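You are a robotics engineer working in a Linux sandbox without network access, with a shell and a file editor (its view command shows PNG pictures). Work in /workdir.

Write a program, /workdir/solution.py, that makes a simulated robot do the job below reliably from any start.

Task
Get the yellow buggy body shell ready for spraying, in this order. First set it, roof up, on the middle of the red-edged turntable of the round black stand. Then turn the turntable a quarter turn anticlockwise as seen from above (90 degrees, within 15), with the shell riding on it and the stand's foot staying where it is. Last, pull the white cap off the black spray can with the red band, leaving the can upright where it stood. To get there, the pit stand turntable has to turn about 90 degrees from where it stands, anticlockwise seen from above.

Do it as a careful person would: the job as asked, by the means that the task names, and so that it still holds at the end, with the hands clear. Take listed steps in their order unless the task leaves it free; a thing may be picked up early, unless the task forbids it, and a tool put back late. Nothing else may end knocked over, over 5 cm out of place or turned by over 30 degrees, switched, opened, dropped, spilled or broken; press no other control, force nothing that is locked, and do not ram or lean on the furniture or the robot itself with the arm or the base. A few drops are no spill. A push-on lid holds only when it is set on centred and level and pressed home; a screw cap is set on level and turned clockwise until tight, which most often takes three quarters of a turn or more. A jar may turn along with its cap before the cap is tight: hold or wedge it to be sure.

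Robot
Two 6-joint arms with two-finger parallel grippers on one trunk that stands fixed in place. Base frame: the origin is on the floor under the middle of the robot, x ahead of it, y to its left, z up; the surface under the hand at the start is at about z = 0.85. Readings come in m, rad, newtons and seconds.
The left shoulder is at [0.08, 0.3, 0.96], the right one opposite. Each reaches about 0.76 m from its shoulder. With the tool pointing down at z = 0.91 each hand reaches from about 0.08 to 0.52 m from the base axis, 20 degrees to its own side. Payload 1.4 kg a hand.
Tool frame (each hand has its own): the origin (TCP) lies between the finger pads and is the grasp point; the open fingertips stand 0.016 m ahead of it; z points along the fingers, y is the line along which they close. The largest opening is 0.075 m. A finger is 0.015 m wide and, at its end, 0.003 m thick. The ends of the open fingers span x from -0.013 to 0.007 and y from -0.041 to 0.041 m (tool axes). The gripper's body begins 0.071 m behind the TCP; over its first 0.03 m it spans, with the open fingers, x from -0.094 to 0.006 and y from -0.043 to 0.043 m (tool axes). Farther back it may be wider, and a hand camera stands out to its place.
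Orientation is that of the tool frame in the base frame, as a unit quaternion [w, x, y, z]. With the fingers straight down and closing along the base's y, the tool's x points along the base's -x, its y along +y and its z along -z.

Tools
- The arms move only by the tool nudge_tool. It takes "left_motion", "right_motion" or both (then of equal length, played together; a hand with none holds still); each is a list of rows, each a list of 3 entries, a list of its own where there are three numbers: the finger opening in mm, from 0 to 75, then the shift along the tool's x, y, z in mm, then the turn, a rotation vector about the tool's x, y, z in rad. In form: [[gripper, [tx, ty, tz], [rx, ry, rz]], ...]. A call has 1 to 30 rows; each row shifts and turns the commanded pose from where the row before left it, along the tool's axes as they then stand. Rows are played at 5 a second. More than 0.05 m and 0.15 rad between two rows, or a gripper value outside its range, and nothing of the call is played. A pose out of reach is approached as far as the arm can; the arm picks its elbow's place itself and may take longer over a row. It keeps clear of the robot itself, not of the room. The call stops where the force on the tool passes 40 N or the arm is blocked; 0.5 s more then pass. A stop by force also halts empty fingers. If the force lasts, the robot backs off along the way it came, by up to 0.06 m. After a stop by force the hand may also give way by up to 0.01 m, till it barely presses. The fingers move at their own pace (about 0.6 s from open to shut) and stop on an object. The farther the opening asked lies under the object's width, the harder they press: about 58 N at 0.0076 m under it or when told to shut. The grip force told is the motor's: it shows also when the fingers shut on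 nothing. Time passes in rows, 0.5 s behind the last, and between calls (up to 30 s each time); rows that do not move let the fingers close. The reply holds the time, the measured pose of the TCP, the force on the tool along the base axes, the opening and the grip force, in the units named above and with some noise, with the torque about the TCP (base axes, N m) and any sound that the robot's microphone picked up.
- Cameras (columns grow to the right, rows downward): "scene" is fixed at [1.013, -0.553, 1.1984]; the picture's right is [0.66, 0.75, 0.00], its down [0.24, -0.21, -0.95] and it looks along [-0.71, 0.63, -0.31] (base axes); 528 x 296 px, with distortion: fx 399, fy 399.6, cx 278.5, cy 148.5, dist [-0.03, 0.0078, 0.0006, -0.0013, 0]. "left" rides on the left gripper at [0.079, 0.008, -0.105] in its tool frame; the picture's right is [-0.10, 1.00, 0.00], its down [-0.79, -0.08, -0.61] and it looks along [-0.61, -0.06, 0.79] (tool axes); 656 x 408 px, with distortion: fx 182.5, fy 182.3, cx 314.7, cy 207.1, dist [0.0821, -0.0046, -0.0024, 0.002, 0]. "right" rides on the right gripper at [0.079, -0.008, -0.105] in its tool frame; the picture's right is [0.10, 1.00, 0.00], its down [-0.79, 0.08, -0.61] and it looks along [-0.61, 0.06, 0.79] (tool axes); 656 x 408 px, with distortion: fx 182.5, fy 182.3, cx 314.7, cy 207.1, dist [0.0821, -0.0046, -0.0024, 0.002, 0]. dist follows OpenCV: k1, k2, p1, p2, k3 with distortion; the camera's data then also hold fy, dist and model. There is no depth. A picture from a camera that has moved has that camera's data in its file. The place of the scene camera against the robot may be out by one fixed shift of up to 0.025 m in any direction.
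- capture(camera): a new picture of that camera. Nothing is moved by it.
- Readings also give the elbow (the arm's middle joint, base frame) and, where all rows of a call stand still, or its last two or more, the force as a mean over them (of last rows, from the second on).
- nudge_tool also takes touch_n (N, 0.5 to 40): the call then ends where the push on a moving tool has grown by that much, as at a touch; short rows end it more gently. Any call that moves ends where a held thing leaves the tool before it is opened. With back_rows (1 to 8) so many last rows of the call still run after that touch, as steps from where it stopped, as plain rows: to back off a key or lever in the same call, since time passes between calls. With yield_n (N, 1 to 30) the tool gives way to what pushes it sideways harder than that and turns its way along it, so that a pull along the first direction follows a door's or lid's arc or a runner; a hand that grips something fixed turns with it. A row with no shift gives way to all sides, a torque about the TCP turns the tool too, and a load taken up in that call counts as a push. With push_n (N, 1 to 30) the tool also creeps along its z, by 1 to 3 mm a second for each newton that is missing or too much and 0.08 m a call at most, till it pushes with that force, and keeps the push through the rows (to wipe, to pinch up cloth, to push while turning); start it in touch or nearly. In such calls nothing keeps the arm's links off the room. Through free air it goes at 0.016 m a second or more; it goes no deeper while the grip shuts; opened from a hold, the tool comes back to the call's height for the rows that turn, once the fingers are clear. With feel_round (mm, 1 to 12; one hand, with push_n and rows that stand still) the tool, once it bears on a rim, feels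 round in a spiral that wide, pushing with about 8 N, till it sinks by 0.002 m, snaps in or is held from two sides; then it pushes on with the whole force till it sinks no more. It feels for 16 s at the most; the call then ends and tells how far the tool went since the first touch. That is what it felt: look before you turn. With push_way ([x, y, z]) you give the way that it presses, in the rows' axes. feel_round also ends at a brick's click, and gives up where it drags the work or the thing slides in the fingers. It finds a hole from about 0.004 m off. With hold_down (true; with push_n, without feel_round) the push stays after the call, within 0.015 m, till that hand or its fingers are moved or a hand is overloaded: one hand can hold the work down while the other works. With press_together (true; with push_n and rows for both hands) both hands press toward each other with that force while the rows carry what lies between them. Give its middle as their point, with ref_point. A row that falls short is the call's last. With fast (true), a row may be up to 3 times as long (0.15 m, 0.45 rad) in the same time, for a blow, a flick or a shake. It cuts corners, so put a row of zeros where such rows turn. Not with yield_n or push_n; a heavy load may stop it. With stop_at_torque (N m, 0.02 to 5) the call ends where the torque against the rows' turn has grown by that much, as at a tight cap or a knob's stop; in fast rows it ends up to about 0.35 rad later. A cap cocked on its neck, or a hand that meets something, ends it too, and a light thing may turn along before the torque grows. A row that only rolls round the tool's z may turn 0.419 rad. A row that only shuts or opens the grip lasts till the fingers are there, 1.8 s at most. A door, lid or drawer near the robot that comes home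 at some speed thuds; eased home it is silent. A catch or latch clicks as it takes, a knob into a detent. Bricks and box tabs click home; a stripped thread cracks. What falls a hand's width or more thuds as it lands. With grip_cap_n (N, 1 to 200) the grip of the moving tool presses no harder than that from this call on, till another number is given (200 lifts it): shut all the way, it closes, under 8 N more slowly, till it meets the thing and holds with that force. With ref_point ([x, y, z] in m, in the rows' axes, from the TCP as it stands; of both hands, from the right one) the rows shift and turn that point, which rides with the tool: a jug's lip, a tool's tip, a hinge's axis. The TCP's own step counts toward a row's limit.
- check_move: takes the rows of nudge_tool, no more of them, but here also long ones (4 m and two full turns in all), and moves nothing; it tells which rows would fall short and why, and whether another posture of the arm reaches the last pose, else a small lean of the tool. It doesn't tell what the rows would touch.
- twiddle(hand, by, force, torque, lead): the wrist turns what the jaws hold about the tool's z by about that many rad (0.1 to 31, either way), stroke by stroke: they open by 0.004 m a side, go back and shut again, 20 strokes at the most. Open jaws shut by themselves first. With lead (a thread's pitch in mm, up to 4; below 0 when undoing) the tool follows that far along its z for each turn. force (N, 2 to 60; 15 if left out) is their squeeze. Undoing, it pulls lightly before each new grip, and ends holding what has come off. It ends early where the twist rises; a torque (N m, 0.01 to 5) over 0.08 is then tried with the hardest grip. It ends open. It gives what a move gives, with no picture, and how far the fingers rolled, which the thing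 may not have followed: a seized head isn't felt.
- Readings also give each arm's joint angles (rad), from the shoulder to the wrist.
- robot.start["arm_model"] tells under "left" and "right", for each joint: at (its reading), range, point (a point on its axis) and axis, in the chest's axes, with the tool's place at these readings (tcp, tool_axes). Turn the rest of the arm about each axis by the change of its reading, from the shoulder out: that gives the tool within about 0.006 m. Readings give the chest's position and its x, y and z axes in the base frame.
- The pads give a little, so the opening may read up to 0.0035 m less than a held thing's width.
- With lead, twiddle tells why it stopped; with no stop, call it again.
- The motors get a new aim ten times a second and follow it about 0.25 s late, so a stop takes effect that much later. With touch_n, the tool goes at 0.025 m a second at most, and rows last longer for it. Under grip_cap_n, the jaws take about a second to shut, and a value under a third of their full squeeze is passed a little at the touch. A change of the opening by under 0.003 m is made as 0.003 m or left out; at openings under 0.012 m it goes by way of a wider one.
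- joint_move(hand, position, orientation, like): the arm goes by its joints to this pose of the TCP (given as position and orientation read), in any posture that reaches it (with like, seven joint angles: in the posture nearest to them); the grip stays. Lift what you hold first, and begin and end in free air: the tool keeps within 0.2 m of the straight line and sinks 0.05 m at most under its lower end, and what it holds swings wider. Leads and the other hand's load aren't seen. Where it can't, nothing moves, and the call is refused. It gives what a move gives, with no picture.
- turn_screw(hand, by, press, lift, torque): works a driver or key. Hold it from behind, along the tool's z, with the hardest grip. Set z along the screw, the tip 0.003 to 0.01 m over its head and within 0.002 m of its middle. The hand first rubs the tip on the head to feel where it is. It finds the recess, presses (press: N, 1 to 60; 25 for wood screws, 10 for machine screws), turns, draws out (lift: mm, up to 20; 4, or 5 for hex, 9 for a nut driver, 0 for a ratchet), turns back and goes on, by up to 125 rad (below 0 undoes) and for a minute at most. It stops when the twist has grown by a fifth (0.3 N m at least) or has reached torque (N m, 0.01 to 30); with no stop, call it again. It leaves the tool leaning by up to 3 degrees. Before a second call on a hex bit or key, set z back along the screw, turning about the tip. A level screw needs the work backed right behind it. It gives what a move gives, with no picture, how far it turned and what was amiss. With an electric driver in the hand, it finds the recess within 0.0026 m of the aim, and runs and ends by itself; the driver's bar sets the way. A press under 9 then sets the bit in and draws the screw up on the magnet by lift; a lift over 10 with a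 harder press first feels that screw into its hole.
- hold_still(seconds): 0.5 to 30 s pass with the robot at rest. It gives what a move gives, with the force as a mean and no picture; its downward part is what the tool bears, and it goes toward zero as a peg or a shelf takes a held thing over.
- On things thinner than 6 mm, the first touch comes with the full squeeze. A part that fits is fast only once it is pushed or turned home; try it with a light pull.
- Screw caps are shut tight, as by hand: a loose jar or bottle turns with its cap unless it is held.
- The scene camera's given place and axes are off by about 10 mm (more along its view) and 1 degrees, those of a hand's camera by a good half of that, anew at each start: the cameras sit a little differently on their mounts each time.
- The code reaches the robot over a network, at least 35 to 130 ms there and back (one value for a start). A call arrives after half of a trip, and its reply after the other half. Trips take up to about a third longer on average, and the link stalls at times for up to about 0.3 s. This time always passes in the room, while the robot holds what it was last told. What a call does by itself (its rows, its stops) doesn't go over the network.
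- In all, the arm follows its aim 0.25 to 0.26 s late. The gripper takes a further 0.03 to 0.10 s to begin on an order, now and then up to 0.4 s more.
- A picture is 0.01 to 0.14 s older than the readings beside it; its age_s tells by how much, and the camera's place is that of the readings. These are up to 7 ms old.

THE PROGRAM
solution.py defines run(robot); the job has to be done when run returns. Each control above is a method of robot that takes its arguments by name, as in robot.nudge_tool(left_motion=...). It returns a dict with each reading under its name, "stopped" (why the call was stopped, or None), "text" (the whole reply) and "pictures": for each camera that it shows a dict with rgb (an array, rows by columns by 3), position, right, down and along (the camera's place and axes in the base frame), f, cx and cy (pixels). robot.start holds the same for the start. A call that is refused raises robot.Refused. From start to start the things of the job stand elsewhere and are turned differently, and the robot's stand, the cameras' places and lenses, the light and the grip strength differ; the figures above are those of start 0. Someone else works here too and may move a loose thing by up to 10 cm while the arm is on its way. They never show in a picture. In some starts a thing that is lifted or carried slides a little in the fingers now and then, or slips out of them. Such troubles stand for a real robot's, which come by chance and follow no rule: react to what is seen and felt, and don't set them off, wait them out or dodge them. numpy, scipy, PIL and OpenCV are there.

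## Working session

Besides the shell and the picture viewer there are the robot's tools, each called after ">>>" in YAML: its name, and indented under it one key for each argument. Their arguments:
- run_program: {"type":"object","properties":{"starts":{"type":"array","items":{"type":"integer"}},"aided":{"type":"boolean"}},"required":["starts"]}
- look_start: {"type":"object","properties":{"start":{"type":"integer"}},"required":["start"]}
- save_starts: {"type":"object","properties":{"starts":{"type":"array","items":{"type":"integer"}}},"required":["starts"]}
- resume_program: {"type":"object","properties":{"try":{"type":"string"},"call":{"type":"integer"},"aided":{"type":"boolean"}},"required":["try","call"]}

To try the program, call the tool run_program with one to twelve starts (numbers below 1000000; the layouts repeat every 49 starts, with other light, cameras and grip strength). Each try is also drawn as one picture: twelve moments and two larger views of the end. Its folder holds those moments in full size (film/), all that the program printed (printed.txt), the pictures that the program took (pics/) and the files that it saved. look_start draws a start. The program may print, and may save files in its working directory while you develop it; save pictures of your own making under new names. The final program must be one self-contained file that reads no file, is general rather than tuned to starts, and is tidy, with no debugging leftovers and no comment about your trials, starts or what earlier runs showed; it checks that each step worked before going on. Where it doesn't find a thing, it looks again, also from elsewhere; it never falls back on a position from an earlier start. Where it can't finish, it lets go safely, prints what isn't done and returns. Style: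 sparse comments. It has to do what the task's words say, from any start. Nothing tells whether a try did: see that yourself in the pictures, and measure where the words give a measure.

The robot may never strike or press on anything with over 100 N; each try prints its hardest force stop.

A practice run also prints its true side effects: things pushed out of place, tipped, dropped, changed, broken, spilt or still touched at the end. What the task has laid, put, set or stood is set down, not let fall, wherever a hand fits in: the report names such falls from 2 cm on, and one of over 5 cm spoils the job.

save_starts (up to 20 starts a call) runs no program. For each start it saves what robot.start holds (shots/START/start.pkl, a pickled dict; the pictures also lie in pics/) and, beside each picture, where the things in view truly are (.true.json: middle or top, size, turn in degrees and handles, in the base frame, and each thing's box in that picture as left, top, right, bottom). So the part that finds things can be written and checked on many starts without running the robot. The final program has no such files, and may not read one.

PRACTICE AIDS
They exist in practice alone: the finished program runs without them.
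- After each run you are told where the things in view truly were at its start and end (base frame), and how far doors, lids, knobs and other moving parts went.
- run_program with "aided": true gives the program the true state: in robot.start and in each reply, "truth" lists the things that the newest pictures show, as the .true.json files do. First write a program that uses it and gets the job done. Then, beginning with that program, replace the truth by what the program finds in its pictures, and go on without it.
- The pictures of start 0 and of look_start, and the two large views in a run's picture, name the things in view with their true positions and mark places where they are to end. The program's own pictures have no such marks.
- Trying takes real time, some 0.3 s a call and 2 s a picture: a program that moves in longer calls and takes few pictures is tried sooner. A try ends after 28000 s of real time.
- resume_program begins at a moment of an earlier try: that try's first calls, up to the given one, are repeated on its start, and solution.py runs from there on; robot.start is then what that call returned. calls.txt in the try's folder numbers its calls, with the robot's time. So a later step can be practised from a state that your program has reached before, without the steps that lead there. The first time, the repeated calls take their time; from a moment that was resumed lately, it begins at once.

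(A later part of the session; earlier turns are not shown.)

>>> run_program:
  starts: [3084,3085,3086,3087,3088,3089,3090,3091,3094,3098,3099,3100]

```text
start 3084: the program ran to its end; ended at 330 s after 154 calls; force stops 0; side effects: none; picture: runs/093_start3084/film.png
truly, at the start (base frame, m): buggy body shell middle [0.604, -0.329, 0.872], turned 70.0 degrees; pit stand top top [0.62, -0.05, 0.902], turned -90.0 degrees; pit stand turntable middle [0.62, -0.05, 0.897], turned to -0.0 degrees (shut 0.0, open 360.0); red spray paint can middle [0.495, 0.119, 0.939], turned -151.0 degrees; lid middle [0.495, 0.119, 1.023], turned -151.0 degrees; kitchen scale tare button middle [0.754, 0.185, 0.869], slid to -0.0 (shut 0.0, open 0.002); pit stand middle [0.62, -0.05, 0.871], turned -90.0 degrees; pliers middle [0.738, 0.008, 0.858], turned -84.0 degrees; kitchen scale middle [0.84, 0.24, 0.859], turned -90.0 degrees
truly, at the end (base frame, m): buggy body shell middle [0.62, -0.041, 0.924], turned -127.0 degrees; pit stand top top [0.62, -0.05, 0.902], turned 5.0 degrees; pit stand turntable middle [0.62, -0.05, 0.897], turned to 94.5 degrees (shut 0.0, open 360.0); red spray paint can middle [0.495, 0.119, 0.939], turned -151.0 degrees; lid middle [0.533, -0.169, 0.876], turned 149.0 degrees
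truly, parts that move: pit stand turntable turns from 0 (shut) to 360 (open) degrees: -0 at the start, -0 to 94.5 on the way, 94.5 at the end; kitchen scale tare button slides from 0 (shut) to 2 (open) mm: -0 at the start, -0 to -0 on the way, -0 at the end; front suspension arm turns from -2 (shut) to 11 (open) degrees: -0.1 at the start, -0.1 to -0.1 on the way, -0.1 at the end; tie rod slides from -7 (shut) to 7 (open) mm: -0 at the start, -0 to -0 on the way, -0 at the end; front suspension arm turns from -2 (shut) to 11 (open) degrees: -0.1 at the start, -0.1 to -0.1 on the way, -0.1 at the end; steering bellcrank turns from -25 (shut) to 25 (open) degrees: -0 at the start, -0 to -0 on the way, -0 at the end; steering bellcrank turns from -25 (shut) to 25 (open) degrees: -0 at the start, -0 to -0 on the way, -0 at the end; servo horn turns from -30 (shut) to 30 (open) degrees: -0 at the start, -0 to -0 on the way, -0 at the end
Trying again: the shell could not be set on the middle of the turntable

start 3085: the program ran to its end; ended at 238 s after 137 calls; force stops 0; side effects: none; picture: runs/093_start3085/film.png
truly, at the start (base frame, m): buggy body shell middle [0.524, -0.35, 0.872], turned 165.0 degrees; pit stand top top [0.57, -0.1, 0.902], turned -90.0 degrees; pit stand turntable middle [0.57, -0.1, 0.897], turned to -0.0 degrees (shut 0.0, open 360.0); red spray paint can middle [0.516, 0.113, 0.939], turned -50.0 degrees; lid middle [0.516, 0.113, 1.023], turned -50.0 degrees; kitchen scale tare button middle [0.704, 0.135, 0.869], slid to -0.0 (shut 0.0, open 0.002); kitchen scale middle [0.79, 0.19, 0.859], turned -90.0 degrees; pit stand middle [0.57, -0.1, 0.871], turned -90.0 degrees; ribbed front wheel middle [0.74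, -0.55, 0.877], turned 0.0 degrees; pliers middle [0.688, -0.042, 0.858], turned -84.0 degrees; front suspension arm middle [0.738, -0.513, 0.875], turned to -0.1 degrees (shut -2.0, open 11.0)
truly, at the end (base frame, m): buggy body shell middle [0.561, -0.095, 0.924], turned -131.0 degrees; pit stand top top [0.571, -0.1, 0.902], turned -1.0 degrees; pit stand turntable middle [0.571, -0.1, 0.897], turned to 89.2 degrees (shut 0.0, open 360.0); red spray paint can middle [0.517, 0.113, 0.939], turned -50.0 degrees; lid middle [0.484, -0.213, 0.876], turned -102.0 degrees; pit stand middle [0.571, -0.1, 0.871], turned -90.0 degrees
truly, parts that move: pit stand turntable turns from 0 (shut) to 360 (open) degrees: -0 at the start, -0.3 to 89.2 on the way, 89.2 at the end; kitchen scale tare button slides from 0 (shut) to 2 (open) mm: -0 at the start, -0 to -0 on the way, -0 at the end; front suspension arm turns from -2 (shut) to 11 (open) degrees: -0.1 at the start, -0.1 to -0.1 on the way, -0.1 at the end; servo tester knob turns from -70 (shut) to 70 (open) degrees: -0 at the start, -0 to -0 on the way, -0 at the end; steering bellcrank turns from -25 (shut) to 25 (open) degrees: -0 at the start, -0 to -0 on the way, -0 at the end; servo tester switch slides from 0 (shut) to 8 (open) mm: 0 at the start, 0 to 0 on the way, 0 at the end; tie rod slides from -7 (shut) to 7 (open) mm: -0 at the start, -0 to -0 on the way, -0 at the end; front suspension arm turns from -2 (shut) to 11 (open) degrees: -0.1 at the start, -0.1 to -0.1 on the way, -0.1 at the end

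start 3086: the program ran to its end; ended at 324 s after 180 calls; force stops 0; side effects: none; picture: runs/093_start3086/film.png
truly, at the start (base frame, m): buggy body shell middle [0.596, -0.289, 0.872], turned 175.0 degrees; pit stand top top [0.57, -0.05, 0.902], turned -90.0 degrees; pit stand turntable middle [0.57, -0.05, 0.897], turned to -0.0 degrees (shut 0.0, open 360.0); red spray paint can middle [0.502, 0.197, 0.939], turned -58.0 degrees; lid middle [0.502, 0.197, 1.023], turned -58.0 degrees; pit stand middle [0.57, -0.05, 0.871], turned -90.0 degrees; kitchen scale tare button middle [0.704, 0.185, 0.869], slid to -0.0 (shut 0.0, open 0.002); ribbed front wheel middle [0.738, -0.352, 0.877], turned -3.0 degrees; front suspension arm middle [0.736, -0.386, 0.875], turned to -0.1 degrees (shut -2.0, open 11.0); front suspension arm middle [0.738, -0.463, 0.875], turned to -0.1 degrees (shut -2.0, open 11.0); steering bellcrank middle [0.764, -0.414, 0.872], turned to -0.0 degrees (shut -25.0, open 25.0); steering bellcrank middle [0.765, -0.434, 0.872], turned to -0.0 degrees (shut -25.0, open 25.0); steering knuckle middle [0.74, -0.49, 0.877], turned to -0.0 degrees (shut -25.0, open 25.0); tie rod middle [0.755, -0.468, 0.877], slid to -0.0 (shut -0.007, open 0.007); ribbed front wheel middle [0.74, -0.5, 0.877], turned 0.0 degrees; servo tester switch middle [0.772, -0.161, 0.868], slid to 0.0 (shut 0.0, open 0.008)
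truly, at the end (base frame, m): buggy body shell middle [0.564, -0.045, 0.924], turned -131.0 degrees; pit stand top top [0.57, -0.05, 0.902], turned -1.0 degrees; pit stand turntable middle [0.57, -0.05, 0.897], turned to 89.0 degrees (shut 0.0, open 360.0); red spray paint can middle [0.503, 0.197, 0.939], turned -58.0 degrees; lid middle [0.482, -0.177, 0.876], turned -108.0 degrees
truly, parts that move: pit stand turntable turns from 0 (shut) to 360 (open) degrees: -0 at the start, -0.8 to 89 on the way, 89 at the end; kitchen scale tare button slides from 0 (shut) to 2 (open) mm: -0 at the start, -0 to -0 on the way, -0 at the end; front suspension arm turns from -2 (shut) to 11 (open) degrees: -0.1 at the start, -0.1 to -0.1 on the way, -0.1 at the end; front suspension arm turns from -2 (shut) to 11 (open) degrees: -0.1 at the start, -0.1 to -0.1 on the way, -0.1 at the end; steering bellcrank turns from -25 (shut) to 25 (open) degrees: -0 at the start, -0 to -0 on the way, -0 at the end; steering bellcrank turns from -25 (shut) to 25 (open) degrees: -0 at the start, -0 to -0 on the way, -0 at the end; steering knuckle turns from -25 (shut) to 25 (open) degrees: -0 at the start, -0 to -0 on the way, -0 at the end; tie rod slides from -7 (shut) to 7 (open) mm: -0 at the start, -0 to -0 on the way, -0 at the end
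Trying again: the shell slides in the fingers

start 3087: the program ran to its end; ended at 299 s after 158 calls; force stops 0; side effects: none; picture: runs/093_start3087/film.png
truly, at the start (base frame, m): buggy body shell middle [0.542, -0.24, 0.872], turned -157.0 degrees; pit stand top top [0.52, -0.05, 0.902], turned -90.0 degrees; pit stand turntable middle [0.52, -0.05, 0.897], turned to -0.0 degrees (shut 0.0, open 360.0); red spray paint can middle [0.548, 0.181, 0.939], turned -96.0 degrees; pit stand middle [0.52, -0.05, 0.871], turned -90.0 degrees; kitchen scale tare button middle [0.654, 0.185, 0.869], slid to -0.0 (shut 0.0, open 0.002); ribbed front wheel middle [0.688, -0.352, 0.877], turned -3.0 degrees; steering knuckle middle [0.688, -0.358, 0.877], turned to -0.0 degrees (shut -25.0, open 25.0); front suspension arm middle [0.686, -0.386, 0.875], turned to -0.1 degrees (shut -2.0, open 11.0); front suspension arm middle [0.688, -0.463, 0.875], turned to -0.1 degrees (shut -2.0, open 11.0); kitchen scale middle [0.74, 0.24, 0.859], turned -90.0 degrees; steering knuckle middle [0.69, -0.49, 0.877], turned to -0.0 degrees (shut -25.0, open 25.0); servo tester switch middle [0.722, -0.161, 0.868], slid to 0.0 (shut 0.0, open 0.008); tie rod middle [0.705, -0.468, 0.877], slid to -0.0 (shut -0.007, open 0.007); ribbed front wheel middle [0.69, -0.5, 0.877], turned 0.0 degrees; drag link middle [0.728, -0.442, 0.879], slid to -0.0 (shut -0.006, open 0.006)
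truly, at the end (base frame, m): buggy body shell middle [0.528, -0.057, 0.924], turned 45.0 degrees; pit stand top top [0.52, -0.05, 0.902], turned -4.0 degrees; pit stand turntable middle [0.52, -0.05, 0.897], turned to 85.6 degrees (shut 0.0, open 360.0); red spray paint can middle [0.549, 0.181, 0.939], turned -96.0 degrees; lid middle [0.424, 0.11, 0.876], turned -135.0 degrees; ribbed front wheel middle [0.688, -0.352, 0.877], turned -3.0 degrees; steering knuckle middle [0.688, -0.358, 0.877], turned to -0.0 degrees (shut -25.0, open 25.0); front suspension arm middle [0.686, -0.386, 0.875], turned to -0.1 degrees (shut -2.0, open 11.0); pit stand middle [0.52, -0.05, 0.871], turned -90.0 degrees; kitchen scale tare button middle [0.654, 0.185, 0.869], slid to -0.0 (shut 0.0, open 0.002); front suspension arm middle [0.688, -0.463, 0.875], turned to -0.1 degrees (shut -2.0, open 11.0)
truly, parts that move: pit stand turntable turns from 0 (shut) to 360 (open) degrees: -0 at the start, -0.2 to 85.6 on the way, 85.6 at the end; kitchen scale tare button slides from 0 (shut) to 2 (open) mm: -0 at the start, -0 to -0 on the way, -0 at the end; steering knuckle turns from -25 (shut) to 25 (open) degrees: -0 at the start, -0 to -0 on the way, -0 at the end; front suspension arm turns from -2 (shut) to 11 (open) degrees: -0.1 at the start, -0.1 to -0.1 on the way, -0.1 at the end; front suspension arm turns from -2 (shut) to 11 (open) degrees: -0.1 at the start, -0.1 to -0.1 on the way, -0.1 at the end; steering knuckle turns from -25 (shut) to 25 (open) degrees: -0 at the start, -0 to -0 on the way, -0 at the end; servo tester switch slides from 0 (shut) to 8 (open) mm: 0 at the start, 0 to 0 on the way, 0 at the end; tie rod slides from -7 (shut) to 7 (open) mm: -0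 at the start, -0 to -0 on the way, -0 at the end
Trying again: a move was stopped: stopped in row 8 (right hand): the held thing left the tool; the commanded pose is now the measured one

start 3088: the program ran to its end; ended at 238 s after 146 calls; force stops 0; side effects: none; picture: runs/093_start3088/film.png
truly, at the start (base frame, m): buggy body shell middle [0.635, -0.245, 0.872], turned -134.0 degrees; pit stand top top [0.62, -0.05, 0.902], turned -90.0 degrees; pit stand turntable middle [0.62, -0.05, 0.897], turned to -0.0 degrees (shut 0.0, open 360.0); red spray paint can middle [0.589, 0.192, 0.939], turned -26.0 degrees; lid middle [0.589, 0.192, 1.023], turned -26.0 degrees; pit stand middle [0.62, -0.05, 0.871], turned -90.0 degrees; kitchen scale tare button middle [0.754, 0.185, 0.869], slid to -0.0 (shut 0.0, open 0.002); ribbed front wheel middle [0.788, -0.352, 0.877], turned -3.0 degrees; front suspension arm middle [0.786, -0.386, 0.875], turned to -0.1 degrees (shut -2.0, open 11.0); tie rod middle [0.802, -0.381, 0.877], slid to -0.0 (shut -0.007, open 0.007); front suspension arm middle [0.788, -0.463, 0.875], turned to -0.1 degrees (shut -2.0, open 11.0); steering rack middle [0.802, -0.424, 0.87], slid to -0.0 (shut -0.007, open 0.007); steering bellcrank middle [0.814, -0.414, 0.872], turned to -0.0 degrees (shut -25.0, open 25.0); steering knuckle middle [0.79, -0.49, 0.877], turned to -0.0 degrees (shut -25.0, open 25.0); steering bellcrank middle [0.815, -0.434, 0.872], turned to -0.0 degrees (shut -25.0, open 25.0); tie rod middle [0.805, -0.468, 0.877], slid to -0.0 (shut -0.007, open 0.007)
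truly, at the end (base frame, m): buggy body shell middle [0.625, -0.055, 0.924], turned 55.0 degrees; pit stand top top [0.62, -0.05, 0.902], turned 4.0 degrees; pit stand turntable middle [0.62, -0.05, 0.897], turned to 93.8 degrees (shut 0.0, open 360.0); red spray paint can middle [0.589, 0.192, 0.939], turned -25.0 degrees; lid middle [0.496, 0.088, 0.876], turned -47.0 degrees
truly, parts that move: pit stand turntable turns from 0 (shut) to 360 (open) degrees: -0 at the start, -0 to 93.8 on the way, 93.8 at the end; kitchen scale tare button slides from 0 (shut) to 2 (open) mm: -0 at the start, -0 to -0 on the way, -0 at the end; front suspension arm turns from -2 (shut) to 11 (open) degrees: -0.1 at the start, -0.1 to -0.1 on the way, -0.1 at the end; tie rod slides from -7 (shut) to 7 (open) mm: -0 at the start, -0 to -0 on the way, -0 at the end; front suspension arm turns from -2 (shut) to 11 (open) degrees: -0.1 at the start, -0.1 to -0.1 on the way, -0.1 at the end; steering rack slides from -7 (shut) to 7 (open) mm: -0 at the start, -0 to -0 on the way, -0 at the end; steering bellcrank turns from -25 (shut) to 25 (open) degrees: -0 at the start, -0 to -0 on the way, -0 at the end; steering knuckle turns from -25 (shut) to 25 (open) degrees: -0 at the start, -0 to -0 on the way, -0 at the end

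start 3089: the program ran to its end; ended at 251 s after 135 calls; force stops 0; side effects: none; picture: runs/093_start3089/film.png
truly, at the start (base frame, m): buggy body shell middle [0.538, -0.158, 0.872], turned -94.0 degrees; pit stand top top [0.52, 0.0, 0.902], turned -90.0 degrees; pit stand turntable middle [0.52, 0.0, 0.897], turned to -0.0 degrees (shut 0.0, open 360.0); red spray paint can middle [0.468, 0.209, 0.939], turned -73.0 degrees; lid middle [0.468, 0.209, 1.023], turned -73.0 degrees; ribbed front wheel middle [0.688, -0.302, 0.877], turned -3.0 degrees; front suspension arm middle [0.686, -0.336, 0.875], turned to -0.1 degrees (shut -2.0, open 11.0); front suspension arm middle [0.688, -0.413, 0.875], turned to -0.1 degrees (shut -2.0, open 11.0); pit stand middle [0.52, 0.0, 0.871], turned -90.0 degrees; steering bellcrank middle [0.714, -0.364, 0.872], turned to -0.0 degrees (shut -25.0, open 25.0); steering bellcrank middle [0.715, -0.384, 0.872], turned to -0.0 degrees (shut -25.0, open 25.0); tie rod middle [0.705, -0.418, 0.877], slid to -0.0 (shut -0.007, open 0.007); ribbed front wheel middle [0.69, -0.45, 0.877], turned 0.0 degrees; servo horn middle [0.739, -0.385, 0.873], turned to -0.0 degrees (shut -30.0, open 30.0); kitchen scale tare button middle [0.654, 0.235, 0.869], slid to -0.0 (shut 0.0, open 0.002); servo lead middle [0.763, -0.334, 0.872]
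truly, at the end (base frame, m): buggy body shell middle [0.526, -0.006, 0.924], turned 47.0 degrees; pit stand top top [0.52, 0.0, 0.902], turned -4.0 degrees; pit stand turntable middle [0.52, 0.0, 0.897], turned to 86.3 degrees (shut 0.0, open 360.0); red spray paint can middle [0.468, 0.209, 0.939], turned -73.0 degrees; lid middle [0.431, -0.115, 0.876], turned -118.0 degrees; kitchen scale tare button middle [0.654, 0.235, 0.869], slid to -0.0 (shut 0.0, open 0.002); front suspension arm middle [0.686, -0.336, 0.875], turned to -0.1 degrees (shut -2.0, open 11.0); ribbed front wheel middle [0.688, -0.302, 0.877], turned -3.0 degrees; front suspension arm middle [0.688, -0.413, 0.875], turned to -0.1 degrees (shut -2.0, open 11.0); ribbed front wheel middle [0.69, -0.45, 0.877], turned 0.0 degrees
truly, parts that move: pit stand turntable turns from 0 (shut) to 360 (open) degrees: -0 at the start, -0.4 to 86.3 on the way, 86.3 at the end; front suspension arm turns from -2 (shut) to 11 (open) degrees: -0.1 at the start, -0.1 to -0.1 on the way, -0.1 at the end; front suspension arm turns from -2 (shut) to 11 (open) degrees: -0.1 at the start, -0.1 to -0.1 on the way, -0.1 at the end; steering bellcrank turns from -25 (shut) to 25 (open) degrees: -0 at the start, -0 to -0 on the way, -0 at the end; steering bellcrank turns from -25 (shut) to 25 (open) degrees: -0 at the start, -0 to -0 on the way, -0 at the end; tie rod slides from -7 (shut) to 7 (open) mm: -0 at the start, -0 to -0 on the way, -0 at the end; servo horn turns from -30 (shut) to 30 (open) degrees: -0 at the start, -0 to -0 on the way, -0 at the end; kitchen scale tare button slides from 0 (shut) to 2 (open) mm: -0 at the start, -0 to -0 on the way, -0 at the end

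start 3090: the program ran to its end; ended at 283 s after 166 calls; force stops 0; side effects: none; picture: runs/093_start3090/film.png
truly, at the start (base frame, m): buggy body shell middle [0.669, -0.139, 0.872], turned -89.0 degrees; pit stand top top [0.62, 0.0, 0.902], turned -90.0 degrees; pit stand turntable middle [0.62, 0.0, 0.897], turned to -0.0 degrees (shut 0.0, open 360.0); red spray paint can middle [0.554, 0.221, 0.939], turned 75.0 degrees; lid middle [0.554, 0.221, 1.023], turned 75.0 degrees; kitchen scale tare button middle [0.754, 0.235, 0.869], slid to -0.0 (shut 0.0, open 0.002); pit stand middle [0.62, 0.0, 0.871], turned -90.0 degrees; ribbed front wheel middle [0.788, -0.302, 0.877], turned -3.0 degrees; wheel nut middle [0.788, -0.293, 0.878], turned -3.0 degrees; pliers middle [0.738, 0.058, 0.858], turned -84.0 degrees; front suspension arm middle [0.788, -0.413, 0.875], turned to -0.1 degrees (shut -2.0, open 11.0); steering knuckle middle [0.79, -0.44, 0.877], turned to -0.0 degrees (shut -25.0, open 25.0); ribbed front wheel middle [0.79, -0.45, 0.877], turned 0.0 degrees; kitchen scale middle [0.84, 0.29, 0.859], turned -90.0 degrees
truly, at the end (base frame, m): buggy body shell middle [0.632, -0.006, 0.924], turned 58.0 degrees; pit stand top top [0.62, 0.0, 0.902], turned 10.0 degrees; pit stand turntable middle [0.62, 0.0, 0.897], turned to 100.1 degrees (shut 0.0, open 360.0); red spray paint can middle [0.553, 0.221, 0.939], turned 75.0 degrees; lid middle [0.517, -0.123, 0.876], turned 35.0 degrees
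truly, parts that move: pit stand turntable turns from 0 (shut) to 360 (open) degrees: -0 at the start, -0 to 100.1 on the way, 100.1 at the end; kitchen scale tare button slides from 0 (shut) to 2 (open) mm: -0 at the start, -0 to -0 on the way, -0 at the end; front suspension arm turns from -2 (shut) to 11 (open) degrees: -0.1 at the start, -0.1 to -0.1 on the way, -0.1 at the end; steering knuckle turns from -25 (shut) to 25 (open) degrees: -0 at the start, -0 to -0 on the way, -0 at the end; servo tester switch slides from 0 (shut) to 8 (open) mm: 0 at the start, 0 to 0 on the way, 0 at the end; servo tester knob turns from -70 (shut) to 70 (open) degrees: -0 at the start, -0 to -0 on the way, -0 at the end; front suspension arm turns from -2 (shut) to 11 (open) degrees: -0.1 at the start, -0.1 to -0.1 on the way, -0.1 at the end; front suspension arm turns from -2 (shut) to 11 (open) degrees: -0.1 at the start, -0.1 to -0.1 on the way, -0.1 at the end

start 3091: the program ran to its end; ended at 225 s after 131 calls; force stops 0; side effects: none; picture: runs/093_start3091/film.png
truly, at the start (base frame, m): buggy body shell middle [0.627, -0.279, 0.872], turned -90.0 degrees; pit stand top top [0.57, -0.05, 0.902], turned -90.0 degrees; pit stand turntable middle [0.57, -0.05, 0.897], turned to -0.0 degrees (shut 0.0, open 360.0); red spray paint can middle [0.511, 0.163, 0.939], turned -139.0 degrees; lid middle [0.511, 0.163, 1.023], turned -139.0 degrees; pit stand middle [0.57, -0.05, 0.871], turned -90.0 degrees; kitchen scale tare button middle [0.704, 0.185, 0.869], slid to -0.0 (shut 0.0, open 0.002); ribbed front wheel middle [0.738, -0.352, 0.877], turned -3.0 degrees; steering knuckle middle [0.738, -0.358, 0.877], turned to -0.0 degrees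 (shut -25.0, open 25.0); front suspension arm middle [0.736, -0.386, 0.875], turned to -0.1 degrees (shut -2.0, open 11.0); tie rod middle [0.752, -0.381, 0.877], slid to -0.0 (shut -0.007, open 0.007); steering rack middle [0.752, -0.424, 0.87], slid to -0.0 (shut -0.007, open 0.007); front suspension arm middle [0.738, -0.463, 0.875], turned to -0.1 degrees (shut -2.0, open 11.0); steering bellcrank middle [0.764, -0.414, 0.872], turned to -0.0 degrees (shut -25.0, open 25.0); steering knuckle middle [0.74, -0.49, 0.877], turned to -0.0 degrees (shut -25.0, open 25.0); tie rod middle [0.755, -0.468, 0.877], slid to -0.0 (shut -0.007, open 0.007)
truly, at the end (base frame, m): buggy body shell middle [0.577, -0.055, 0.924], turned 52.0 degrees; pit stand top top [0.57, -0.05, 0.902], turned 3.0 degrees; pit stand turntable middle [0.57, -0.05, 0.897], turned to 92.5 degrees (shut 0.0, open 360.0); red spray paint can middle [0.512, 0.163, 0.939], turned -139.0 degrees; lid middle [0.479, -0.176, 0.876], turned 172.0 degrees
truly, parts that move: pit stand turntable turns from 0 (shut) to 360 (open) degrees: -0 at the start, -0 to 92.5 on the way, 92.5 at the end; kitchen scale tare button slides from 0 (shut) to 2 (open) mm: -0 at the start, -0 to -0 on the way, -0 at the end; steering knuckle turns from -25 (shut) to 25 (open) degrees: -0 at the start, -0 to -0 on the way, -0 at the end; front suspension arm turns from -2 (shut) to 11 (open) degrees: -0.1 at the start, -0.1 to -0.1 on the way, -0.1 at the end; tie rod slides from -7 (shut) to 7 (open) mm: -0 at the start, -0 to -0 on the way, -0 at the end; steering rack slides from -7 (shut) to 7 (open) mm: -0 at the start, -0 to -0 on the way, -0 at the end; front suspension arm turns from -2 (shut) to 11 (open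) degrees: -0.1 at the start, -0.1 to -0.1 on the way, -0.1 at the end; steering bellcrank turns from -25 (shut) to 25 (open) degrees: -0 at the start, -0 to -0 on the way, -0 at the end

start 3094: the program ran to its end; ended at 318 s after 187 calls; force stops 0; side effects: none; picture: runs/093_start3094/film.png
truly, at the start (base frame, m): buggy body shell middle [0.521, -0.271, 0.872], turned -114.0 degrees; pit stand top top [0.57, -0.05, 0.902], turned -90.0 degrees; pit stand turntable middle [0.57, -0.05, 0.897], turned to -0.0 degrees (shut 0.0, open 360.0); red spray paint can middle [0.605, 0.251, 0.939], turned -31.0 degrees; lid middle [0.605, 0.251, 1.023], turned -31.0 degrees; pit stand middle [0.57, -0.05, 0.871], turned -90.0 degrees; kitchen scale middle [0.79, 0.24, 0.859], turned -90.0 degrees; pliers middle [0.688, 0.008, 0.858], turned -84.0 degrees; ribbed front wheel middle [0.74, -0.5, 0.877], turned 0.0 degrees; front suspension arm middle [0.738, -0.463, 0.875], turned to -0.1 degrees (shut -2.0, open 11.0); tie rod middle [0.755, -0.468, 0.877], slid to -0.0 (shut -0.007, open 0.007); ribbed front wheel middle [0.738, -0.352, 0.877], turned -3.0 degrees; steering bellcrank middle [0.765, -0.434, 0.872], turned to -0.0 degrees (shut -25.0, open 25.0); steering bellcrank middle [0.764, -0.414, 0.872], turned to -0.0 degrees (shut -25.0, open 25.0)
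truly, at the end (base frame, m): buggy body shell middle [0.582, -0.059, 0.924], turned 52.0 degrees; pit stand top top [0.57, -0.05, 0.902], turned 2.0 degrees; pit stand turntable middle [0.57, -0.05, 0.897], turned to 92.4 degrees (shut 0.0, open 360.0); red spray paint can middle [0.603, 0.247, 0.939], turned -31.0 degrees; lid middle [0.456, 0.064, 0.876], turned -79.0 degrees
truly, parts that move: pit stand turntable turns from 0 (shut) to 360 (open) degrees: -0 at the start, -0 to 92.4 on the way, 92.4 at the end; front suspension arm turns from -2 (shut) to 11 (open) degrees: -0.1 at the start, -0.1 to -0.1 on the way, -0.1 at the end; tie rod slides from -7 (shut) to 7 (open) mm: -0 at the start, -0 to -0 on the way, -0 at the end; steering bellcrank turns from -25 (shut) to 25 (open) degrees: -0 at the start, -0 to -0 on the way, -0 at the end; steering bellcrank turns from -25 (shut) to 25 (open) degrees: -0 at the start, -0 to -0 on the way, -0 at the end; kitchen scale tare button slides from 0 (shut) to 2 (open) mm: -0 at the start, -0 to -0 on the way, -0 at the end; servo tester switch slides from 0 (shut) to 8 (open) mm: 0 at the start, 0 to 0 on the way, 0 at the end; servo tester knob turns from -70 (shut) to 70 (open) degrees: -0 at the start, -0 to -0 on the way, -0 at the end

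start 3098: the program ran to its end; ended at 306 s after 179 calls; force stops 0; side effects: none; picture: runs/093_start3098/film.png
truly, at the start (base frame, m): buggy body shell middle [0.537, -0.189, 0.872], turned -92.0 degrees; pit stand top top [0.57, 0.0, 0.902], turned -90.0 degrees; pit stand turntable middle [0.57, 0.0, 0.897], turned to -0.0 degrees (shut 0.0, open 360.0); red spray paint can middle [0.602, 0.213, 0.939], turned 132.0 degrees; lid middle [0.602, 0.213, 1.023], turned 132.0 degrees; kitchen scale tare button middle [0.704, 0.235, 0.869], slid to -0.0 (shut 0.0, open 0.002); front suspension arm middle [0.736, -0.336, 0.875], turned to -0.1 degrees (shut -2.0, open 11.0); ribbed front wheel middle [0.738, -0.302, 0.877], turned -3.0 degrees; pit stand middle [0.57, 0.0, 0.871], turned -90.0 degrees; front suspension arm middle [0.738, -0.413, 0.875], turned to -0.1 degrees (shut -2.0, open 11.0); steering rack middle [0.752, -0.374, 0.87], slid to -0.0 (shut -0.007, open 0.007); pliers middle [0.688, 0.058, 0.858], turned -84.0 degrees; steering bellcrank middle [0.764, -0.364, 0.872], turned to -0.0 degrees (shut -25.0, open 25.0); ribbed front wheel middle [0.74, -0.45, 0.877], turned 0.0 degrees; tie rod middle [0.755, -0.418, 0.877], slid to -0.0 (shut -0.007, open 0.007); steering bellcrank middle [0.765, -0.384, 0.872], turned to -0.0 degrees (shut -25.0, open 25.0)
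truly, at the end (base frame, m): buggy body shell middle [0.578, -0.008, 0.924], turned 53.0 degrees; pit stand top top [0.57, 0.0, 0.902], turned 0.0 degrees; pit stand turntable middle [0.57, 0.0, 0.897], turned to 90.4 degrees (shut 0.0, open 360.0); red spray paint can middle [0.597, 0.213, 0.939], turned 131.0 degrees; lid middle [0.548, -0.144, 0.876], turned 77.0 degrees
truly, parts that move: pit stand turntable turns from 0 (shut) to 360 (open) degrees: -0 at the start, -0 to 90.4 on the way, 90.4 at the end; kitchen scale tare button slides from 0 (shut) to 2 (open) mm: -0 at the start, -0 to -0 on the way, -0 at the end; front suspension arm turns from -2 (shut) to 11 (open) degrees: -0.1 at the start, -0.1 to -0.1 on the way, -0.1 at the end; front suspension arm turns from -2 (shut) to 11 (open) degrees: -0.1 at the start, -0.1 to -0.1 on the way, -0.1 at the end; steering rack slides from -7 (shut) to 7 (open) mm: -0 at the start, -0 to -0 on the way, -0 at the end; steering bellcrank turns from -25 (shut) to 25 (open) degrees: -0 at the start, -0 to -0 on the way, -0 at the end; tie rod slides from -7 (shut) to 7 (open) mm: -0 at the start, -0 to -0 on the way, -0 at the end; steering bellcrank turns from -25 (shut) to 25 (open) degrees: -0 at the start, -0 to -0 on the way, -0 at the end
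Trying again: a move was stopped: stopped in row 9 (right hand): the held thing left the tool; the commanded pose is now the measured one

start 3099: the program ran to its end; ended at 308 s after 179 calls; force stops 0; side effects: none; picture: runs/093_start3099/film.png
truly, at the start (base frame, m): buggy body shell middle [0.495, -0.169, 0.872], turned -100.0 degrees; pit stand top top [0.57, 0.0, 0.902], turned -90.0 degrees; pit stand turntable middle [0.57, 0.0, 0.897], turned to -0.0 degrees (shut 0.0, open 360.0); red spray paint can middle [0.615, 0.275, 0.939], turned -63.0 degrees; lid middle [0.615, 0.275, 1.023], turned -63.0 degrees; kitchen scale tare button middle [0.704, 0.235, 0.869], slid to -0.0 (shut 0.0, open 0.002); ribbed front wheel middle [0.738, -0.302, 0.877], turned -3.0 degrees; pit stand middle [0.57, 0.0, 0.871], turned -90.0 degrees; front suspension arm middle [0.738, -0.413, 0.875], turned to -0.1 degrees (shut -2.0, open 11.0); pliers middle [0.688, 0.058, 0.858], turned -84.0 degrees; steering bellcrank middle [0.764, -0.364, 0.872], turned to -0.0 degrees (shut -25.0, open 25.0); ribbed front wheel middle [0.74, -0.45, 0.877], turned 0.0 degrees; steering bellcrank middle [0.765, -0.384, 0.872], turned to -0.0 degrees (shut -25.0, open 25.0); kitchen scale middle [0.79, 0.29, 0.859], turned -90.0 degrees; servo lead middle [0.813, -0.334, 0.872]; servo tester switch middle [0.772, -0.111, 0.868], slid to 0.0 (shut 0.0, open 0.008)
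truly, at the end (base frame, m): buggy body shell middle [0.577, -0.005, 0.924], turned 45.0 degrees; pit stand top top [0.57, 0.0, 0.902], turned -5.0 degrees; pit stand turntable middle [0.57, 0.0, 0.897], turned to 85.0 degrees (shut 0.0, open 360.0); red spray paint can middle [0.612, 0.273, 0.939], turned -64.0 degrees; lid middle [0.462, -0.084, 0.876], turned -104.0 degrees
truly, parts that move: pit stand turntable turns from 0 (shut) to 360 (open) degrees: -0 at the start, -0.3 to 85 on the way, 85 at the end; kitchen scale tare button slides from 0 (shut) to 2 (open) mm: -0 at the start, -0 to -0 on the way, -0 at the end; front suspension arm turns from -2 (shut) to 11 (open) degrees: -0.1 at the start, -0.1 to -0.1 on the way, -0.1 at the end; steering bellcrank turns from -25 (shut) to 25 (open) degrees: -0 at the start, -0 to -0 on the way, -0 at the end; steering bellcrank turns from -25 (shut) to 25 (open) degrees: -0 at the start, -0 to -0 on the way, -0 at the end; servo tester switch slides from 0 (shut) to 8 (open) mm: 0 at the start, 0 to 0 on the way, 0 at the end; servo tester knob turns from -70 (shut) to 70 (open) degrees: -0 at the start, -0 to -0 on the way, -0 at the end; front suspension arm turns from -2 (shut) to 11 (open) degrees: -0.1 at the start, -0.1 to -0.1 on the way, -0.1 at the end

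start 3100: the program ran to its end; ended at 327 s after 183 calls; force stops 0; side effects: none; picture: runs/093_start3100/film.png
truly, at the start (base frame, m): buggy body shell middle [0.433, -0.237, 0.872], turned 99.0 degrees; pit stand top top [0.52, -0.05, 0.902], turned -90.0 degrees; pit stand turntable middle [0.52, -0.05, 0.897], turned to -0.0 degrees (shut 0.0, open 360.0); red spray paint can middle [0.545, 0.263, 0.939], turned -142.0 degrees; lid middle [0.545, 0.263, 1.023], turned -142.0 degrees; pit stand middle [0.52, -0.05, 0.871], turned -90.0 degrees; kitchen scale tare button middle [0.654, 0.185, 0.869], slid to -0.0 (shut 0.0, open 0.002); ribbed front wheel middle [0.688, -0.352, 0.877], turned -3.0 degrees; front suspension arm middle [0.686, -0.386, 0.875], turned to -0.1 degrees (shut -2.0, open 11.0); front suspension arm middle [0.688, -0.463, 0.875], turned to -0.1 degrees (shut -2.0, open 11.0); steering bellcrank middle [0.714, -0.414, 0.872], turned to -0.0 degrees (shut -25.0, open 25.0); pliers middle [0.638, 0.008, 0.858], turned -84.0 degrees; steering bellcrank middle [0.715, -0.434, 0.872], turned to -0.0 degrees (shut -25.0, open 25.0); ribbed front wheel middle [0.69, -0.5, 0.877], turned 0.0 degrees; kitchen scale middle [0.74, 0.24, 0.859], turned -90.0 degrees; servo tester switch middle [0.722, -0.161, 0.868], slid to 0.0 (shut 0.0, open 0.008)
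truly, at the end (base frame, m): buggy body shell middle [0.512, -0.045, 0.924], turned -132.0 degrees; pit stand top top [0.52, -0.05, 0.902], turned 0.0 degrees; pit stand turntable middle [0.52, -0.05, 0.897], turned to 90.3 degrees (shut 0.0, open 360.0); red spray paint can middle [0.544, 0.263, 0.939], turned -143.0 degrees; lid middle [0.4, 0.122, 0.876], turned -166.0 degrees; ribbed front wheel middle [0.688, -0.352, 0.877], turned -3.0 degrees; front suspension arm middle [0.686, -0.386, 0.875], turned to -0.1 degrees (shut -2.0, open 11.0); pit stand middle [0.52, -0.05, 0.871], turned -90.0 degrees; kitchen scale tare button middle [0.654, 0.185, 0.869], slid to -0.0 (shut 0.0, open 0.002)
truly, parts that move: pit stand turntable turns from 0 (shut) to 360 (open) degrees: -0 at the start, -0 to 90.3 on the way, 90.3 at the end; kitchen scale tare button slides from 0 (shut) to 2 (open) mm: -0 at the start, -0 to -0 on the way, -0 at the end; front suspension arm turns from -2 (shut) to 11 (open) degrees: -0.1 at the start, -0.1 to -0.1 on the way, -0.1 at the end; front suspension arm turns from -2 (shut) to 11 (open) degrees: -0.1 at the start, -0.1 to -0.1 on the way, -0.1 at the end; steering bellcrank turns from -25 (shut) to 25 (open) degrees: -0 at the start, -0 to -0 on the way, -0 at the end; steering bellcrank turns from -25 (shut) to 25 (open) degrees: -0 at the start, -0 to -0 on the way, -0 at the end; servo tester switch slides from 0 (shut) to 8 (open) mm: 0 at the start, 0 to 0 on the way, 0 at the end; front suspension arm turns from -2 (shut) to 11 (open) degrees: -0.1 at the start, -0.1 to -0.1 on the way, -0.1 at the end
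```

```bash
cd /workdir && cmp solution.py final_v5.py && echo same && grep -c "say(\|dbg_\|truth\|open(\|pickle" solution.py; python3 - <<'E'
from PIL import Image
ims=[Image.open(f'runs/093_start{k}/film.png').crop((0,0,1280,600)) for k in (3084,3087,3098)]
W=Image.new('RGB',(1280,1800))
for i,m in enumerate(ims): W.paste(m,(0,600*i))
W.resize((1067,1500)).save('/tmp/last.png')
E
```

```text
same
0
```

View /tmp/last.png

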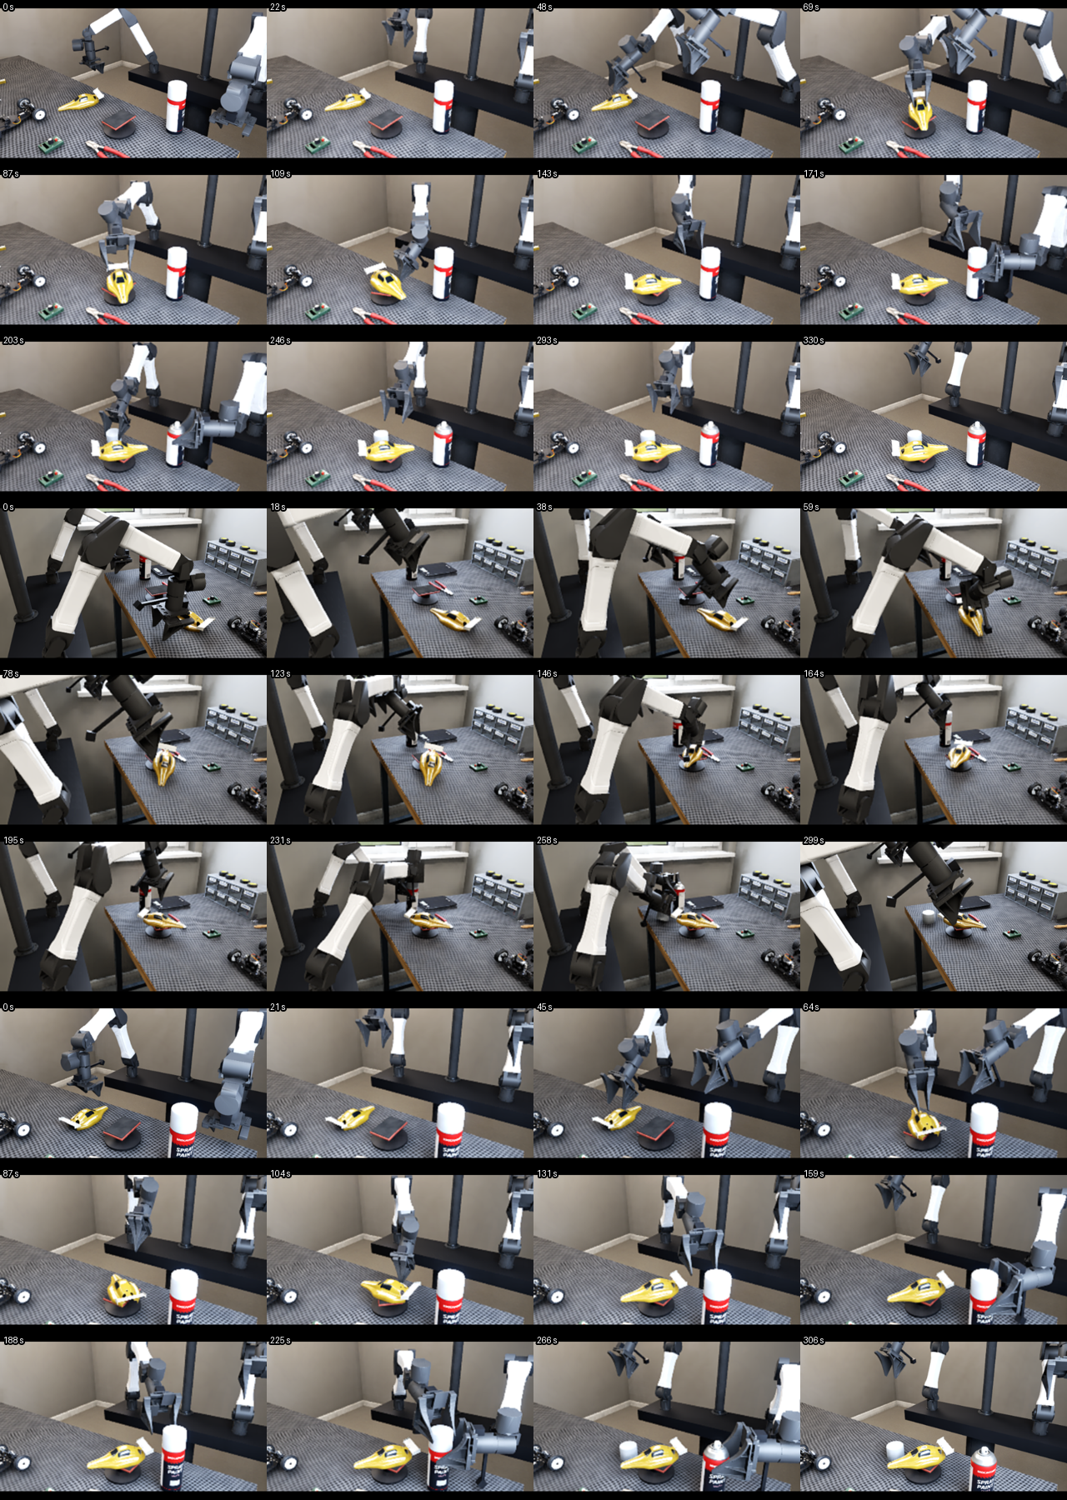

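```bash
cd /workdir && cmp solution.py final_v5.py && echo "same as tested build" && python3 -m py_compile solution.py && echo compiles && wc -l solution.py && grep -nE "open\(|pickle|np\.load|imread|imwrite|truth|\.save\(" solution.py | head
```

```text
same as tested build
compiles
2279 solution.py
```

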